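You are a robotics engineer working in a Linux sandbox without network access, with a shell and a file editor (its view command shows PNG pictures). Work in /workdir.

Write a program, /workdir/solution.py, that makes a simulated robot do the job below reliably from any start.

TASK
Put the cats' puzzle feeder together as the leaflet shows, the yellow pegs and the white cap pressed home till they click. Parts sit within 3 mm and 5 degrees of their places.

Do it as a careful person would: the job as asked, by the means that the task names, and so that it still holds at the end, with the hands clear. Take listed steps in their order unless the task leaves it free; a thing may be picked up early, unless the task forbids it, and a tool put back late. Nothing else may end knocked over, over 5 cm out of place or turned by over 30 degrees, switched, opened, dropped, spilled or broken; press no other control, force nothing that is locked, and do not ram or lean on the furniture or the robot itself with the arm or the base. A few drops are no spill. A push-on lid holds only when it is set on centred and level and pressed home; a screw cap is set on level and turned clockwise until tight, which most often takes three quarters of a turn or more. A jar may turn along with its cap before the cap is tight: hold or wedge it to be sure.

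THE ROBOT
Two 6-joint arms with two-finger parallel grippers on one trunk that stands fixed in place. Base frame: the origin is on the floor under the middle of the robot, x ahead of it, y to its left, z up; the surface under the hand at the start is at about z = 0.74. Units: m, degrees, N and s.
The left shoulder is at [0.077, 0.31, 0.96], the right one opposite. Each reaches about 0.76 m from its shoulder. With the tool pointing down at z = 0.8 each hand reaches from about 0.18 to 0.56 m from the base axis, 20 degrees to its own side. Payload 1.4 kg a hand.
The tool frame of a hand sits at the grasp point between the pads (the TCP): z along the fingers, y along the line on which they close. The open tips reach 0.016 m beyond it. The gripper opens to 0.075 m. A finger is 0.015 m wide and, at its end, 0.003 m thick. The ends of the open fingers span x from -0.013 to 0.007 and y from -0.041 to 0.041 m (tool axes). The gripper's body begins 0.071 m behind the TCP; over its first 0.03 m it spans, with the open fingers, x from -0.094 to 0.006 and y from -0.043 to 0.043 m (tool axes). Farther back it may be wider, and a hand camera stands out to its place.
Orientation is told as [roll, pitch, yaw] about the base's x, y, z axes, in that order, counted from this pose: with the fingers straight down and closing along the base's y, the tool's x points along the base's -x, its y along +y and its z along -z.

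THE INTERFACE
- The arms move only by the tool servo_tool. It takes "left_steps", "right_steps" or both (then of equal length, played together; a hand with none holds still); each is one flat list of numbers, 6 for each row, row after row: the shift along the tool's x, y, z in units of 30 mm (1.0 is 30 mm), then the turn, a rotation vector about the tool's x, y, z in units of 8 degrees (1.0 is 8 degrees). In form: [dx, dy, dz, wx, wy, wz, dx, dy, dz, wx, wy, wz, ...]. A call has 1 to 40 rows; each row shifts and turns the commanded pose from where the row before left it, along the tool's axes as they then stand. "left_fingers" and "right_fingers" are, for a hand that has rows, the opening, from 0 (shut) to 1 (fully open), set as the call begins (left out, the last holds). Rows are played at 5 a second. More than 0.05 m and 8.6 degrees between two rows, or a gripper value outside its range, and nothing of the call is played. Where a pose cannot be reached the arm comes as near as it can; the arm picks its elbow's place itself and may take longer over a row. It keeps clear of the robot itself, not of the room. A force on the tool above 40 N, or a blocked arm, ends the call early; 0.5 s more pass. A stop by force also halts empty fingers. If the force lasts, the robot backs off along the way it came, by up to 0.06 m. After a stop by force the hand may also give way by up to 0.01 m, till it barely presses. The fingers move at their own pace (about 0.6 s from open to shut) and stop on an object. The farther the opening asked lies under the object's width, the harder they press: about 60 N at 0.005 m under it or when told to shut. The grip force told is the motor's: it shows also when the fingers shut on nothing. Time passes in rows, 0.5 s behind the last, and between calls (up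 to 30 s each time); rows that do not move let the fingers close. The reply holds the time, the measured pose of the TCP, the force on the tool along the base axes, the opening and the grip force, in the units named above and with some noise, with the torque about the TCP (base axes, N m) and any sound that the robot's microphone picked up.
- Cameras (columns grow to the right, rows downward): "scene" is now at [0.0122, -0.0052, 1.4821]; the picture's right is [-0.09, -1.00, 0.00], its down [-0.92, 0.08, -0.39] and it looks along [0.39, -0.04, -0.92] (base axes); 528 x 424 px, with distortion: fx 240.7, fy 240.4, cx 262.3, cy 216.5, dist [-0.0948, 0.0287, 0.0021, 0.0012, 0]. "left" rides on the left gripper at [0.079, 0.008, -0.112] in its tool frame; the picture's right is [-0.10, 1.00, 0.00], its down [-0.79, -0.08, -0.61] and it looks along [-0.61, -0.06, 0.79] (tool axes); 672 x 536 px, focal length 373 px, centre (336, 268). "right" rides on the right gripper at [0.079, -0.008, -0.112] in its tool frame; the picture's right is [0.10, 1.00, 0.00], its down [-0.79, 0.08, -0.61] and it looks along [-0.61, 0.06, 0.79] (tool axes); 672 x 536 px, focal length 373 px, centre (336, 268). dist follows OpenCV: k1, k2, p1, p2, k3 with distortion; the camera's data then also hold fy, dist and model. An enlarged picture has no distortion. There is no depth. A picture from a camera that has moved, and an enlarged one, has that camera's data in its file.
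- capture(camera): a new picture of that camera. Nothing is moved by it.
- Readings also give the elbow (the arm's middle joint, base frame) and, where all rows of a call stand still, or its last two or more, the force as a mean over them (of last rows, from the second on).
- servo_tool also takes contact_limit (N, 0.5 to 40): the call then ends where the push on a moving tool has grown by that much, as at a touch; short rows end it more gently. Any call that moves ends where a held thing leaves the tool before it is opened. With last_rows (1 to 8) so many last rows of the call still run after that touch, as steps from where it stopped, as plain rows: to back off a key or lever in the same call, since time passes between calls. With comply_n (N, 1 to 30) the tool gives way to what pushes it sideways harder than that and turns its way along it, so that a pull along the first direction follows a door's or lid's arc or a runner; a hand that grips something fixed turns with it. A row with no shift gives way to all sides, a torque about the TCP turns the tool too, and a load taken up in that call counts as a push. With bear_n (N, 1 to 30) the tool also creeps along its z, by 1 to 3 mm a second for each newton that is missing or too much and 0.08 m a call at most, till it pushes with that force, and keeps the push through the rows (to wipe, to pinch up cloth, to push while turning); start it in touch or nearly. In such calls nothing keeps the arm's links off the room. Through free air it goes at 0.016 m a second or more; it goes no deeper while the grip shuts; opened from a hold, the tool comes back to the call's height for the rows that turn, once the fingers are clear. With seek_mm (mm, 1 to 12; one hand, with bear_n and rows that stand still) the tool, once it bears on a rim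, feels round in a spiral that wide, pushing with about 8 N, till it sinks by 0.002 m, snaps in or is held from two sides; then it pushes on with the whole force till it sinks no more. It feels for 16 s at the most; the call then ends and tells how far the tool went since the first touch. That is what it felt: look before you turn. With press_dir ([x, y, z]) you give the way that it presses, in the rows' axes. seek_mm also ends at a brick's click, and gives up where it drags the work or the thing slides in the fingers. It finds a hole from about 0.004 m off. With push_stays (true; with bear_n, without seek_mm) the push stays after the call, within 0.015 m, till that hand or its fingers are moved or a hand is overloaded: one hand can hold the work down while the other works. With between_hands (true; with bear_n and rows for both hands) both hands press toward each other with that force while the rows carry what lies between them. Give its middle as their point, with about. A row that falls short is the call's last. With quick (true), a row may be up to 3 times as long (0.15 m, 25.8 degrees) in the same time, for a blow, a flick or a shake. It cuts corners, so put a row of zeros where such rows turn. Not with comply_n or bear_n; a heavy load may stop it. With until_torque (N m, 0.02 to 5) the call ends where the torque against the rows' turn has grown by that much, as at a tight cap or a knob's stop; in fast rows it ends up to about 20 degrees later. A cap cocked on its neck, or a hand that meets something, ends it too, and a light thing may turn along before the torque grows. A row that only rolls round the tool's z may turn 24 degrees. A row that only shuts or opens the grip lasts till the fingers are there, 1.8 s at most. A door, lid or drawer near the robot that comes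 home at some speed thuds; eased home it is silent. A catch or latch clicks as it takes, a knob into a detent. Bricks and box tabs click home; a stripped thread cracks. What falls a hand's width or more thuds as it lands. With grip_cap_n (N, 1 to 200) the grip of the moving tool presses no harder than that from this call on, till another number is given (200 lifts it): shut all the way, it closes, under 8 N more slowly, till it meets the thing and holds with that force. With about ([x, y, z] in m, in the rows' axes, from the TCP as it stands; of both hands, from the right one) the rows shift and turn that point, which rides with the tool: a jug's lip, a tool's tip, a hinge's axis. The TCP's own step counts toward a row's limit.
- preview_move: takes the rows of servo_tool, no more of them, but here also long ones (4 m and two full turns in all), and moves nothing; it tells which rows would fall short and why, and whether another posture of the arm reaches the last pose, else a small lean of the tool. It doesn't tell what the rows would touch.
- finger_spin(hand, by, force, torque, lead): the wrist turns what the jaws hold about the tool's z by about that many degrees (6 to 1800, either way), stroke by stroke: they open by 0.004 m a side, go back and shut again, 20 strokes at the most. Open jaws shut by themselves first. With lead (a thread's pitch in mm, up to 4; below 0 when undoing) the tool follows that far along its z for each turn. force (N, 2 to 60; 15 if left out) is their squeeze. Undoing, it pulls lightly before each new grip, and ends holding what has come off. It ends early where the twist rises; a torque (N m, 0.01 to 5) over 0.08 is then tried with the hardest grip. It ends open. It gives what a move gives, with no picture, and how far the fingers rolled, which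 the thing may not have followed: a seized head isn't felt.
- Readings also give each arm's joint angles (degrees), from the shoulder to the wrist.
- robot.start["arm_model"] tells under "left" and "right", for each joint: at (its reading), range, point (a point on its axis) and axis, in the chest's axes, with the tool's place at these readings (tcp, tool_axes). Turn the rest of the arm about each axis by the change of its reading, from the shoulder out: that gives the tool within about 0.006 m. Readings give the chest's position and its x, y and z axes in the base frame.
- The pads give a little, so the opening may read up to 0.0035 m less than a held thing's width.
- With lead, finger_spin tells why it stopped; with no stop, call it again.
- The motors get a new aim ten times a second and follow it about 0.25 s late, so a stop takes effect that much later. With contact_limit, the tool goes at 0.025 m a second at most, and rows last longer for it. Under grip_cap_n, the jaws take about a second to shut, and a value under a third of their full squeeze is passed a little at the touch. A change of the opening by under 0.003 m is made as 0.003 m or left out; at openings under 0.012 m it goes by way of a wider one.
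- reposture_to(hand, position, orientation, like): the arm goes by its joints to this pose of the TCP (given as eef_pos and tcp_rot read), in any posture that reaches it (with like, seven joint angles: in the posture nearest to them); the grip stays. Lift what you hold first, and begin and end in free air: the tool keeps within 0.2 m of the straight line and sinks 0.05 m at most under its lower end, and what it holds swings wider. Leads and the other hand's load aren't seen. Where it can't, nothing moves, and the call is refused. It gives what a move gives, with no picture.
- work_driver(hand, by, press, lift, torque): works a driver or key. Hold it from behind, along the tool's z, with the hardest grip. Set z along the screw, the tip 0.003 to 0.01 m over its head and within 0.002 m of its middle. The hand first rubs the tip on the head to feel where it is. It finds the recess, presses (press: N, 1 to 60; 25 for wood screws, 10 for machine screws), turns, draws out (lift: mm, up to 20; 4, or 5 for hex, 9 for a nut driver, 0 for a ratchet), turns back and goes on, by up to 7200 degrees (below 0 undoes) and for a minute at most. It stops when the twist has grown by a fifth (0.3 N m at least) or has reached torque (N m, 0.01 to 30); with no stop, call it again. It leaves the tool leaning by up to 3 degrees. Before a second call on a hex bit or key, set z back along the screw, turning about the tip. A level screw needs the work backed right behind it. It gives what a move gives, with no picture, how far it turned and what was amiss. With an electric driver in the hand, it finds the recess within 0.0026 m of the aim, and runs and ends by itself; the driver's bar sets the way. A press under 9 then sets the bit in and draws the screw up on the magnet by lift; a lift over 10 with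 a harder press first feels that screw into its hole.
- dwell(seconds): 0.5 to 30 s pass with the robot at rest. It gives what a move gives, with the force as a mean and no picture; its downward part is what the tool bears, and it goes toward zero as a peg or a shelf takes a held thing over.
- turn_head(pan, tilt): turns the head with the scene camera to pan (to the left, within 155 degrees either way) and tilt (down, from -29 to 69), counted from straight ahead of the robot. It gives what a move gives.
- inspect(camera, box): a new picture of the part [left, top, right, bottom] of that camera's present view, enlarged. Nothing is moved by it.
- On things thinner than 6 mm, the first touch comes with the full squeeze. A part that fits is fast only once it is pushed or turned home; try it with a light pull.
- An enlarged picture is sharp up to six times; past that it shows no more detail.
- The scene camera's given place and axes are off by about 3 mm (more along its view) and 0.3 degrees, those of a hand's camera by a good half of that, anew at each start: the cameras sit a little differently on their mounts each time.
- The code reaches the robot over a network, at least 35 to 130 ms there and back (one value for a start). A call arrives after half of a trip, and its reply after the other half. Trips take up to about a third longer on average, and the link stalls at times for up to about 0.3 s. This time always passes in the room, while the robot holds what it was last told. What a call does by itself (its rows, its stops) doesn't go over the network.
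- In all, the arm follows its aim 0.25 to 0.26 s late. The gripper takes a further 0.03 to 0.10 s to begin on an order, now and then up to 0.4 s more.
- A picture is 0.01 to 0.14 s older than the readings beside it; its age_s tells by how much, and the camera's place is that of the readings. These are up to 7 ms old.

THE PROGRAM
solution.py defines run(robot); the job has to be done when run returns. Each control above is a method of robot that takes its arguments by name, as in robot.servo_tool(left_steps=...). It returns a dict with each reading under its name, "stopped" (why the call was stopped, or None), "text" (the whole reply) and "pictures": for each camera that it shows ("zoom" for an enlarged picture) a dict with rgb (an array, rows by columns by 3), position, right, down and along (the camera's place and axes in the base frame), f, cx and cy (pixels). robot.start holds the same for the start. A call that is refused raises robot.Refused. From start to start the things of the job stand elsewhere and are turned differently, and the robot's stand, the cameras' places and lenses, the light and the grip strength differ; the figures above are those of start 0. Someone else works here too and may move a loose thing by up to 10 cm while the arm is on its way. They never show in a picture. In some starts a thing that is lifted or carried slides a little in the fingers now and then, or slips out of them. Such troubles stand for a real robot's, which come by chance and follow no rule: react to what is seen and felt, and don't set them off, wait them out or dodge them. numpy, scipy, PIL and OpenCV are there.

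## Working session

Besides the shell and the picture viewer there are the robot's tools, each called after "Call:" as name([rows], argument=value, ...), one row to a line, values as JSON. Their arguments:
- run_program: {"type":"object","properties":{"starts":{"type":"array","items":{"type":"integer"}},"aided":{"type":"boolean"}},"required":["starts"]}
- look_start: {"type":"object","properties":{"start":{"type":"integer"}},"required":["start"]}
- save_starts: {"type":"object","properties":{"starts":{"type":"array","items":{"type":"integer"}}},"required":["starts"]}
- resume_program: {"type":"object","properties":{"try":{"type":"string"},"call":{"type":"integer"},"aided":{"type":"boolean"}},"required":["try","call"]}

Start 0 reads:
time: 0.0
left_eef_pos: [0.2678, 0.4532, 0.9649]
left_tcp_rot: [0.5, 0.4, 0.0]
left_force: [-0.1, 0.2, -0.2]
left_moment: [0.0, 0.02, 0.03]
left_grip_width: 0.075
left_grip_force: 0.1
left_joint angles: [-30.9, 5.1, 0.0, 102.8, 72.2, 90.6, -31.0]
left_elbow: [0.0971, 0.3222, 1.2229]
right_eef_pos: [0.2523, -0.4696, 1.0208]
right_tcp_rot: [-0.8, 0.1, -0.1]
right_force: [-0.6, 0.7, 0.3]
right_moment: [-0.01, 0.01, 0.03]
right_grip_width: 0.075
right_grip_force: 0.0
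right_joint angles: [-35.3, 4.4, 0.0, 90.7, 84.5, 90.7, -35.2]
right_elbow: [0.0929, -0.3231, 1.223]
chest position: [0.0001, 0.0001, 0.9599]
chest axes: [[1.0, 0.0, 0.0], [0.0, 1.0, 0.0], [0.0, 0.0, 1.0]]
head pan, tilt: [-5.1, 66.8]
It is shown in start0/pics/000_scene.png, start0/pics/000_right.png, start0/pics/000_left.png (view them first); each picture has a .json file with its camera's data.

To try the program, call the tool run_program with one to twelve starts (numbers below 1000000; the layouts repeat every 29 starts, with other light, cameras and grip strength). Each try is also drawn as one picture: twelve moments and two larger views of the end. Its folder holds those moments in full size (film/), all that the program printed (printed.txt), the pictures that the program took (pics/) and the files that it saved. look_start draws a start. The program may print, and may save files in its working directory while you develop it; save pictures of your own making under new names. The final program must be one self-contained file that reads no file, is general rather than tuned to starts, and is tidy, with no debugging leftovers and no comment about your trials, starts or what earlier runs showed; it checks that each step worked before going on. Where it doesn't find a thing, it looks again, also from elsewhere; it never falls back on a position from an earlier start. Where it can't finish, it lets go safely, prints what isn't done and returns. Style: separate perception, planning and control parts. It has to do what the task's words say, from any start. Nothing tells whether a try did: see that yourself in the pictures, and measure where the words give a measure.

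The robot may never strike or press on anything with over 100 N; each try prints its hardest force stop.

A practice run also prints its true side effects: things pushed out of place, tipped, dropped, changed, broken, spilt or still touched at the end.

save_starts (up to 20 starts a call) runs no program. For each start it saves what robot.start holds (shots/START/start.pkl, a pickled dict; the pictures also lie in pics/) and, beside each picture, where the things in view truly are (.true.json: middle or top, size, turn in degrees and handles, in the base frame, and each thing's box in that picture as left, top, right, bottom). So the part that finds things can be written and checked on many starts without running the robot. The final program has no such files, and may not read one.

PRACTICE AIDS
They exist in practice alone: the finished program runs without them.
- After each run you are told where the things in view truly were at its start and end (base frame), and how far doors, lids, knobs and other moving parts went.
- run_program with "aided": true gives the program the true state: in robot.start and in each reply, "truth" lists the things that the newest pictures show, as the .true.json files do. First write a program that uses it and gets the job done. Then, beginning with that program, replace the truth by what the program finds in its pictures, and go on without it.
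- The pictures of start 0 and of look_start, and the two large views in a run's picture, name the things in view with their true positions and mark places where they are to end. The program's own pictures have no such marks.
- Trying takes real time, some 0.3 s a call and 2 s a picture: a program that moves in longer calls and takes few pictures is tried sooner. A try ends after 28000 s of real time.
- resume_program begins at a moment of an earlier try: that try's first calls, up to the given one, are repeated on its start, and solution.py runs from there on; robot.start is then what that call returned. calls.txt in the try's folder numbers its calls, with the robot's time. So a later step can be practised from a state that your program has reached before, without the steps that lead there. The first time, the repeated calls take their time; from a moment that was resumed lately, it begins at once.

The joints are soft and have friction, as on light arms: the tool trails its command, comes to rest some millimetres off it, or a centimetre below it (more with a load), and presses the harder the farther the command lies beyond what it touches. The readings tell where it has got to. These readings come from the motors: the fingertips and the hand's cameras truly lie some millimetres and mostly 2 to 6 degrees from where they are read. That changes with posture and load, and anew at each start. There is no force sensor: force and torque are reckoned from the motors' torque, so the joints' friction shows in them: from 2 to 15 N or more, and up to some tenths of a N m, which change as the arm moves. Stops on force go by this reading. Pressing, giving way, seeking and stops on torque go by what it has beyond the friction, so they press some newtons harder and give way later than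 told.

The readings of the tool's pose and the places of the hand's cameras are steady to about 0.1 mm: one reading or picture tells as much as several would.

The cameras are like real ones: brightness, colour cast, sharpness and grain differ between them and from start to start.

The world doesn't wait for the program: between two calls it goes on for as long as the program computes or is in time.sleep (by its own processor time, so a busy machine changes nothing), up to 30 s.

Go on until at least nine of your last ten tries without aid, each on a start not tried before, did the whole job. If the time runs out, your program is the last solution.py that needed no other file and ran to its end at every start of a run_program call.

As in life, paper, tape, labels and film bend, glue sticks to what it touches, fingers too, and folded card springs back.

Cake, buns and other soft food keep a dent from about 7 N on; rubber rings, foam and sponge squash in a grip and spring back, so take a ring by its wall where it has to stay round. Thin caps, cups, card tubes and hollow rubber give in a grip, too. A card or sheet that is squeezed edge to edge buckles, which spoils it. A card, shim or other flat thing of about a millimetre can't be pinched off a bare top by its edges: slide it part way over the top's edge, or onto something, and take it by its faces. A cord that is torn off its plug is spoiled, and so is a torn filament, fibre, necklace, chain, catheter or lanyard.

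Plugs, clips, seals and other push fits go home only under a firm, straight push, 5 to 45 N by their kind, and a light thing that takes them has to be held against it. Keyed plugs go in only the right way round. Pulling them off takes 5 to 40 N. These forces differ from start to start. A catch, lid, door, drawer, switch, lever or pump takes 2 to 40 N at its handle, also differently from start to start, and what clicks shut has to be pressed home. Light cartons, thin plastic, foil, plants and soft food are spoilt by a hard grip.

```bash
cd /workdir; ls -laR . | head -50; cat start0/pics/*.json; nproc; free -g; python3 -c "import cv2, scipy, numpy; print(cv2.__version__, scipy.__version__, numpy.__version__)"
```

```text
.:
total 16
drwxr-xr-x  4 agent agent 4096 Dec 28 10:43 .
drwxr-xr-x 22 root  root  4096 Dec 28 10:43 ..
drwxr-xr-x  2 agent agent 4096 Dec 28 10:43 pics
drwxr-xr-x  3 agent agent 4096 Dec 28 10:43 start0

./pics:
total 8
drwxr-xr-x 2 agent agent 4096 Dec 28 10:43 .
drwxr-xr-x 4 agent agent 4096 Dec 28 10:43 ..

./start0:
total 12
drwxr-xr-x 3 agent agent 4096 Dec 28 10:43 .
drwxr-xr-x 4 agent agent 4096 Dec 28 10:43 ..
drwxr-xr-x 2 agent agent 4096 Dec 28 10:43 pics

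./start0/pics:
total 1216
drwxr-xr-x 2 agent agent   4096 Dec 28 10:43 .
drwxr-xr-x 3 agent agent   4096 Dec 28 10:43 ..
-rw-r--r-- 1 agent agent    198 Jan  1  1970 000_left.json
-rw-r--r-- 1 agent agent 451889 Jan  1  1970 000_left.png
-rw-r--r-- 1 agent agent    200 Jan  1  1970 000_right.json
-rw-r--r-- 1 agent agent 423384 Jan  1  1970 000_right.png
-rw-r--r-- 1 agent agent    277 Jan  1  1970 000_scene.json
-rw-r--r-- 1 agent agent 342123 Jan  1  1970 000_scene.png
{"position": [0.1889, 0.4587, 1.0791], "right": [0.0961, 0.9953, 0.0072], "down": [0.7912, -0.0809, 0.6063], "along": [0.604, -0.0526, -0.7953], "f": 372.6, "cx": 336.0, "cy": 268.0, "age_s": 0.024}{"position": [0.1726, -0.4773, 1.1341], "right": [-0.0977, 0.9952, -0.0145], "down": [0.7882, 0.0862, 0.6093], "along": [0.6076, 0.0481, -0.7927], "f": 372.6, "cx": 336.0, "cy": 268.0, "age_s": 0.044}{"position": [0.0122, -0.0052, 1.4821], "right": [-0.0894, -0.996, 0.0], "down": [-0.9155, 0.0822, -0.3939], "along": [0.3923, -0.0352, -0.9191], "f": 240.7, "cx": 262.3, "cy": 216.5, "fy": 240.4, "dist": [-0.0948, 0.0287, 0.0021, 0.0012, 0], "model": "radial", "age_s": 0.048}2
               total        used        free      shared  buff/cache   available
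Mem:               3           0           3           0           0           3
Swap:              0           0           0
4.12.0 1.16.1 2.3.5
```

View /workdir/start0/pics/000_scene.png

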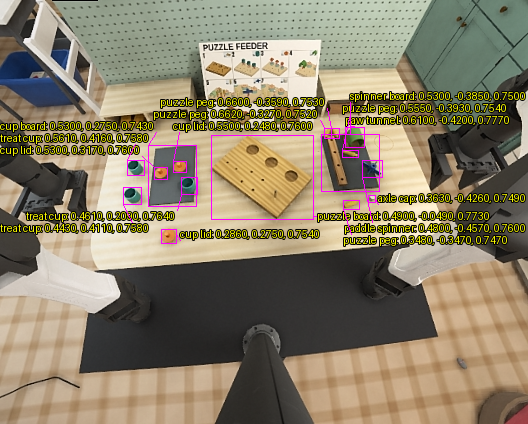

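View /workdir/start0/pics/000_right.png

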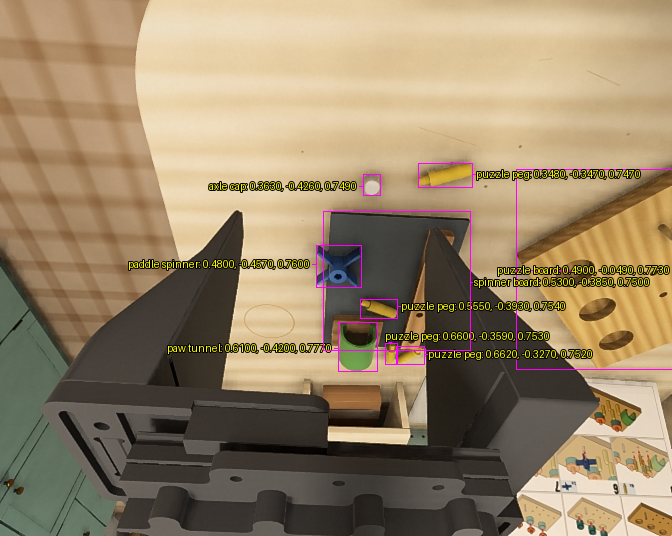

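View /workdir/start0/pics/000_left.png

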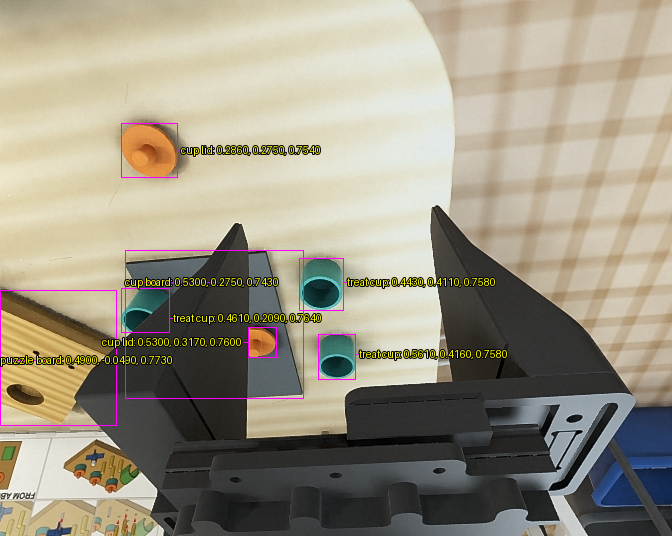

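Call:
save_starts(starts=[0,1,2,3,4,5,6,7,8,9,10,11,12,13,14])

```text
shots/0: start.pkl, pics/000_scene.true.json, pics/000_right.true.json, pics/000_left.true.json
shots/1: start.pkl, pics/000_scene.true.json, pics/000_right.true.json, pics/000_left.true.json
shots/2: start.pkl, pics/000_scene.true.json, pics/000_right.true.json, pics/000_left.true.json
shots/3: start.pkl, pics/000_scene.true.json, pics/000_right.true.json, pics/000_left.true.json
shots/4: start.pkl, pics/000_scene.true.json, pics/000_right.true.json, pics/000_left.true.json
shots/5: start.pkl, pics/000_scene.true.json, pics/000_right.true.json, pics/000_left.true.json
shots/6: start.pkl, pics/000_scene.true.json, pics/000_right.true.json, pics/000_left.true.json
shots/7: start.pkl, pics/000_scene.true.json, pics/000_right.true.json, pics/000_left.true.json
shots/8: start.pkl, pics/000_scene.true.json, pics/000_right.true.json, pics/000_left.true.json
shots/9: start.pkl, pics/000_scene.true.json, pics/000_right.true.json, pics/000_left.true.json
shots/10: start.pkl, pics/000_scene.true.json, pics/000_right.true.json, pics/000_left.true.json
shots/11: start.pkl, pics/000_scene.true.json, pics/000_right.true.json, pics/000_left.true.json
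shots/12: start.pkl, pics/000_scene.true.json, pics/000_right.true.json, pics/000_left.true.json
shots/13: start.pkl, pics/000_scene.true.json, pics/000_right.true.json, pics/000_left.true.json
shots/14: start.pkl, pics/000_scene.true.json, pics/000_right.true.json, pics/000_left.true.json
```

```bash
cd /workdir; cat > solution.py <<'EOF'
import pickle
def run(robot):
    print(robot.start.keys())
    print(robot.start['text'])
    print(robot.start['arm_model'])
    print(robot.start.get('truth'))
    print([a for a in dir(robot) if not a.startswith('_')])
    r=robot.inspect(camera='scene', box=[190,30,330,110])
    print(r['text'])
    print({k:v for k,v in r['pictures']['zoom'].items() if k!='rgb'}, r['pictures']['zoom']['rgb'].shape)
    r=robot.inspect(camera='scene', box=[200,125,320,225])
    r=robot.inspect(camera='scene', box=[310,115,400,215])
    r=robot.inspect(camera='scene', box=[110,130,220,250])
    r=robot.turn_head(pan=0,tilt=45)
    print(r['text'])
    r=robot.inspect(camera='scene', box=[190,120,310,215])
EOF
```

```text
(no output)
```

Call:
run_program(starts=[0], aided=true)

```text
start 0: the program ran to its end; ended at 2 s after 6 calls; force stops 0; side effects: none; picture: runs/002_start0/film.png
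truly, at the start (base frame, m): puzzle board middle [0.49, -0.049, 0.773], turned -135.0 degrees; treat cup middle [0.461, 0.209, 0.764], turned -170.0 degrees; cup lid middle [0.286, 0.275, 0.754], turned -71.0 degrees; treat cup middle [0.443, 0.411, 0.758], turned 97.0 degrees; cup lid middle [0.53, 0.317, 0.76], turned -90.0 degrees; treat cup middle [0.561, 0.416, 0.758], turned 158.0 degrees; cup lid middle [0.55, 0.248, 0.76], turned -10.0 degrees; paw tunnel middle [0.61, -0.42, 0.777], turned -90.0 degrees; paddle spinner middle [0.48, -0.457, 0.76], turned -135.0 degrees; puzzle peg middle [0.348, -0.347, 0.747], turned -165.0 degrees; puzzle peg middle [0.662, -0.327, 0.752], turned -74.0 degrees; puzzle peg middle [0.555, -0.393, 0.754], turned 95.0 degrees; puzzle peg middle [0.66, -0.359, 0.753], turned 56.0 degrees; axle cap middle [0.363, -0.426, 0.749], turned -146.0 degrees; cup board middle [0.53, 0.275, 0.743], turned -90.0 degrees; spinner board middle [0.53, -0.385, 0.75], turned -90.0 degrees
truly, at the end (base frame, m): puzzle board middle [0.49, -0.049, 0.773], turned -135.0 degrees; treat cup middle [0.461, 0.209, 0.764], turned -170.0 degrees; cup lid middle [0.286, 0.275, 0.754], turned -71.0 degrees; treat cup middle [0.443, 0.411, 0.758], turned 97.0 degrees; cup lid middle [0.53, 0.317, 0.76], turned -90.0 degrees; treat cup middle [0.561, 0.416, 0.758], turned 158.0 degrees; cup lid middle [0.55, 0.248, 0.76], turned -10.0 degrees; paw tunnel middle [0.61, -0.42, 0.777], turned -90.0 degrees; paddle spinner middle [0.48, -0.457, 0.76], turned -135.0 degrees; puzzle peg middle [0.348, -0.347, 0.747], turned -165.0 degrees; puzzle peg middle [0.662, -0.327, 0.752], turned -74.0 degrees; puzzle peg middle [0.555, -0.393, 0.754], turned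 95.0 degrees; puzzle peg middle [0.66, -0.359, 0.753], turned 56.0 degrees; axle cap middle [0.363, -0.426, 0.749], turned -146.0 degrees; cup board middle [0.53, 0.275, 0.743], turned -90.0 degrees; spinner board middle [0.53, -0.385, 0.75], turned -90.0 degrees
aw': 158.0, 'tilt': 0, 'foot_top_z': [0.74, 0.776]}, {'name': 'cup lid', 'centre': [0.55, 0.248, 0.76], 'size': [0.048, 0.048, 0.029], 'yaw': -10.0, 'tilt': 0, 'foot_top_z': [0.746, 0.775]}, {'name': 'paw tunnel', 'centre': [0.61, -0.42, 0.777], 'size': [0.053, 0.056, 0.058], 'yaw': -90.0, 'tilt': 0, 'foot_top_z': [0.748, 0.805]}, {'name': 'paddle spinner', 'centre': [0.48, -0.457, 0.76], 'size': [0.076, 0.076, 0.029], 'yaw': -135.0, 'tilt': 0, 'foot_top_z': [0.746, 0.775]}, {'name': 'puzzle peg', 'centre': [0.348, -0.347, 0.747], 'size': [0.016, 0.016, 0.058], 'yaw': -165.0, 'tilt': 91, 'foot_top_z': [0.737, 0.758]}, {'name': 'puzzle peg', 'centre': [0.662, -0.327, 0.752], 'size': [0.016, 0.016, 0.058], 'yaw': -74.0, 'tilt': 100, 'foot_top_z': [0.738, 0.766]}, {'name': 'puzzle peg', 'centre': [0.555, -0.393, 0.754], 'size': [0.016, 0.016, 0.058], 'yaw': 95.0, 'tilt': 91, 'foot_top_z': [0.745, 0.762]}, {'name': 'puzzle peg', 'centre': [0.66, -0.359, 0.753], 'size': [0.016, 0.016, 0.058], 'yaw': 56.0, 'tilt': 102, 'foot_top_z': [0.737, 0.768]}, {'name': 'axle cap', 'centre': [0.363, -0.426, 0.749], 'size': [0.018, 0.018, 0.018], 'yaw': -146.0, 'tilt': 0, 'foot_top_z': [0.74, 0.758]}, {'name': 'cup board', 'centre': [0.53, 0.275, 0.743], 'size': [0.16, 0.25, 0.006], 'yaw': -90.0, 'tilt': 0, 'foot_top_z': [0.74, 0.746]}, {'name': 'spinner board', 'centre': [0.53, -0.385, 0.75], 'size': [0.17, 0.25, 0.02], 'yaw': -90.0, 'tilt': 0, 'foot_top_z': [0.74, 0.76]}]
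['Refused', 'start']
3.55 times; it has an f, cx and cy of its own
{'position': array([ 0.0122, -0.0052,  1.4821]), 'right': array([-0.0894, -0.996 ,  0.    ]), 'down': array([-0.9155,  0.0822, -0.3939]), 'along': array([ 0.3923, -0.0352, -0.9191]), 'f': 853.3, 'cx': 273.8, 'cy': 758.7, 'age_s': 0.038} (425, 528, 3)
time: 1.8
left_eef_pos: [0.2678, 0.4532, 0.9649]
left_tcp_rot: [0.5, 0.4, -0.1]
left_force: [0.4, -0.4, 0.9]
left_moment: [-0.02, 0.03, 0.03]
left_grip_width: 0.075
left_grip_force: 0.1
left_joint angles: [-30.9, 5.1, 0.0, 102.8, 72.2, 90.7, -31.0]
left_elbow: [0.0971, 0.3222, 1.2229]
right_eef_pos: [0.2523, -0.4696, 1.0208]
right_tcp_rot: [-0.8, 0.1, -0.1]
right_force: [0.8, 0.1, 0.2]
right_moment: [0.01, 0.0, -0.02]
right_grip_width: 0.075
right_grip_force: 0.1
right_joint angles: [-35.3, 4.4, 0.0, 90.7, 84.5, 90.7, -35.2]
right_elbow: [0.0929, -0.3231, 1.223]
chest position: [0.0001, 0.0001, 0.9599]
chest axes: [[1.0, 0.0, 0.0], [0.0, 1.0, 0.0], [0.0, 0.0, 1.0]]
head pan, tilt: [0.1, 45.1]
```

```bash
cd /workdir; ls -R runs/002_start0; cat runs/002_start0/printed.txt | head -c 7000; cat runs/002_start0/calls.txt
```

```text
runs/002_start0:
calls.txt
film
film.png
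pics
printed.txt
solution.py

runs/002_start0/film:
00_0s.png
01_0s.png
02_0s.png
03_0s.png
04_0s.png
05_0s.png
06_2s.png
07_2s.png
08_2s.png
09_2s.png
10_2s.png
11_2s.png

runs/002_start0/pics:
000_left.json
000_left.png
000_right.json
000_right.png
000_scene.json
000_scene.png
001_zoom.json
001_zoom.png
002_zoom.json
002_zoom.png
003_zoom.json
003_zoom.png
004_zoom.json
004_zoom.png
006_zoom.json
006_zoom.png
dict_keys(['stopped', 'text', 'time', 'left_eef_pos', 'left_tcp_rot', 'left_force', 'left_moment', 'left_grip_width', 'left_grip_force', 'left_joint angles', 'left_elbow', 'right_eef_pos', 'right_tcp_rot', 'right_force', 'right_moment', 'right_grip_width', 'right_grip_force', 'right_joint angles', 'right_elbow', 'chest position', 'chest axes', 'head pan, tilt', 'truth', 'pictures', 'arm_model'])
time: 0.0
left_eef_pos: [0.2678, 0.4532, 0.9649]
left_tcp_rot: [0.5, 0.4, 0.0]
left_force: [-0.1, 0.2, -0.2]
left_moment: [0.0, 0.02, 0.03]
left_grip_width: 0.075
left_grip_force: 0.1
left_joint angles: [-30.9, 5.1, 0.0, 102.8, 72.2, 90.6, -31.0]
left_elbow: [0.0971, 0.3222, 1.2229]
right_eef_pos: [0.2523, -0.4696, 1.0208]
right_tcp_rot: [-0.8, 0.1, -0.1]
right_force: [-0.6, 0.7, 0.3]
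right_moment: [-0.01, 0.01, 0.03]
right_grip_width: 0.075
right_grip_force: 0.0
right_joint angles: [-35.3, 4.4, 0.0, 90.7, 84.5, 90.7, -35.2]
right_elbow: [0.0929, -0.3231, 1.223]
chest position: [0.0001, 0.0001, 0.9599]
chest axes: [[1.0, 0.0, 0.0], [0.0, 1.0, 0.0], [0.0, 0.0, 1.0]]
head pan, tilt: [-5.1, 66.8]
{'left': {'at': [-30.93, 5.08, 0.0, 102.76, 72.23, 90.64, -30.97], 'range': [[-148.0, 173.0], [-88.0, 118.0], [0.0, 0.0], [2.0, 175.0], [-88.0, 88.0], [2.0, 178.0], [-118.0, 118.0]], 'point': [[0.06, 0.3, -0.0409], [0.0772, 0.3103, 0.0], [0.0772, 0.3103, 0.0], [0.0972, 0.3223, 0.263], [0.313, 0.4516, 0.245], [0.3468, 0.4719, 0.171], [0.3127, 0.4519, 0.1357]], 'axis': [[0.0, 0.0, -1.0], [-0.514, 0.8578, 0.0], [0.0, 0.0, 0.0], [-0.514, 0.8578, 0.0], [-0.514, 0.8578, 0.0], [0.8578, 0.514, -0.0012], [0.0068, -0.0089, 0.9999]], 'slides': [False, False, False, False, False, False, False], 'tcp': [0.2678, 0.4531, 0.005], 'tool_axes': [[-1.0, 0.0008, 0.0068], [0.0008, 1.0, 0.0089], [-0.0068, 0.0089, -0.9999]]}, 'right': {'at': [-35.32, 4.37, 0.0, 90.72, 84.54, 90.7, -35.19], 'range': [[-148.0, 173.0], [-88.0, 118.0], [0.0, 0.0], [2.0, 175.0], [-88.0, 88.0], [2.0, 178.0], [-118.0, 118.0]], 'point': [[0.06, -0.3, -0.0409], [0.0763, -0.3115, 0.0], [0.0763, -0.3115, 0.0], [0.0928, -0.3232, 0.2632], [0.2962, -0.4673, 0.3012], [0.3288, -0.4905, 0.2275], [0.2965, -0.4681, 0.1919]], 'axis': [[0.0, 0.0, 1.0], [0.5781, 0.816, 0.0], [0.0, 0.0, 0.0], [0.5781, 0.816, 0.0], [0.5781, 0.816, 0.0], [-0.816, 0.5781, -0.0064], [-0.0019, -0.0136, -0.9999]], 'slides': [False, False, False, False, False, False, False], 'tcp': [0.2523, -0.4698, 0.061], 'tool_axes': [[-1.0, 0.0023, 0.0019], [0.0022, 0.9999, -0.0137], [-0.0019, -0.0136, -0.9999]]}}
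[{'name': 'puzzle board', 'centre': [0.49, -0.049, 0.773], 'size': [0.3, 0.2, 0.066], 'yaw': -135.0, 'tilt': 0, 'foot_top_z': [0.74, 0.806]}, {'name': 'treat cup', 'centre': [0.461, 0.209, 0.764], 'size': [0.046, 0.046, 0.036], 'yaw': -170.0, 'tilt': 0, 'foot_top_z': [0.746, 0.782]}, {'name': 'cup lid', 'centre': [0.286, 0.275, 0.754], 'size': [0.048, 0.048, 0.029], 'yaw': -71.0, 'tilt': 0, 'foot_top_z': [0.74, 0.769]}, {'name': 'treat cup', 'centre': [0.443, 0.411, 0.758], 'size': [0.046, 0.046, 0.036], 'yaw': 97.0, 'tilt': 0, 'foot_top_z': [0.74, 0.776]}, {'name': 'cup lid', 'centre': [0.53, 0.317, 0.76], 'size': [0.048, 0.048, 0.029], 'yaw': -90.0, 'tilt': 0, 'foot_top_z': [0.746, 0.775]}, {'name': 'treat cup', 'centre': [0.561, 0.416, 0.758], 'size': [0.046, 0.046, 0.036], 'yaw': 158.0, 'tilt': 0, 'foot_top_z': [0.74, 0.776]}, {'name': 'cup lid', 'centre': [0.55, 0.248, 0.76], 'size': [0.048, 0.048, 0.029], 'yaw': -10.0, 'tilt': 0, 'foot_top_z': [0.746, 0.775]}, {'name': 'paw tunnel', 'centre': [0.61, -0.42, 0.777], 'size': [0.053, 0.056, 0.058], 'yaw': -90.0, 'tilt': 0, 'foot_top_z': [0.748, 0.805]}, {'name': 'paddle spinner', 'centre': [0.48, -0.457, 0.76], 'size': [0.076, 0.076, 0.029], 'yaw': -135.0, 'tilt': 0, 'foot_top_z': [0.746, 0.775]}, {'name': 'puzzle peg', 'centre': [0.348, -0.347, 0.747], 'size': [0.016, 0.016, 0.058], 'yaw': -165.0, 'tilt': 91, 'foot_top_z': [0.737, 0.758]}, {'name': 'puzzle peg', 'centre': [0.662, -0.327, 0.752], 'size': [0.016, 0.016, 0.058], 'yaw': -74.0, 'tilt': 100, 'foot_top_z': [0.738, 0.766]}, {'name': 'puzzle peg', 'centre': [0.555, -0.393, 0.754], 'size': [0.016, 0.016, 0.058], 'yaw': 95.0, 'tilt': 91, 'foot_top_z': [0.745, 0.762]}, {'name': 'puzzle peg', 'centre': [0.66, -0.359, 0.753], 'size': [0.016, 0.016, 0.058], 'yaw': 56.0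, 'tilt': 102, 'foot_top_z': [0.737, 0.768]}, {'name': 'axle cap', 'centre': [0.363, -0.426, 0.749], 'size': [0.018, 0.018, 0.018], 'yaw': -146.0, 'tilt': 0, 'foot_top_z': [0.74, 0.758]}, {'name': 'cup board', 'centre': [0.53, 0.275, 0.743], 'size': [0.16, 0.25, 0.006], 'yaw': -90.0, 'tilt': 0, 'foot_top_z': [0.74, 0.746]}, {'name': 'spinner board', 'centre': [0.53, -0.385, 0.75], 'size': [0.17, 0.25, 0.02], 'yaw': -90.0, 'tilt': 0, 'foot_top_z': [0.74, 0.76]}]
['Refused', 'start']
3.55 times; it has an f, cx and cy of its own
{'position': array([ 0.0122, -0.0052,  1.4821]), 'right': array([-0.0894, -0.996 ,  0.    ]), 'down': array([-0.9155,  0.0822, -0.3939]), 'along': array([ 0.3923, -0.0352, -0.9191]), 'f': 853.3, 'cx': 273.8, 'cy': 758.7, 'age_s': 0.038} (425, 528, 3)
time: 1.8
left_eef_pos: [0.2678, 0.4532, 0.9649]
left_tcp_rot: [0.5, 0.4, -0.1]
left_force: [0.4, -0.4, 0.9]
left_moment: [-0.02, 0.03, 0.03]
left_grip_width: 0.075
left_grip_force: 0.1
left_joint angles: [-30.9, 5.1, 0.0, 102.8, 72.2, 90.7, -31.0]
left_elbow: [0.0971, 0.3222, 1.2229]
right_eef_pos: [0.2523, -0.4696, 1.0208]
right_tcp_rot: [-0.8, 0.1, -0.1]
right_force: [0.8, 0.1, 0.2]
right_moment: [0.01, 0.0, -0.02]
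right_grip_width: 0.075
right_grip_force: 0.1
right_joint angles: [-35.3, 4.4, 0.0, 90.7, 84.5, 90.7, -35.2]
right_elbow: [0.0929, -0.3231, 1.223]
chest position: [0.0001, 0.0001, 0.9599]
chest axes: [[1.0, 0.0, 0.0], [0.0, 1.0, 0.0], [0.0, 0.0, 1.0]]
head pan, tilt: [0.1, 45.1]
1 0.1 s inspect
2 0.2 s inspect
3 0.3 s inspect
4 0.5 s inspect
5 1.8 s turn_head
6 1.9 s inspect
```

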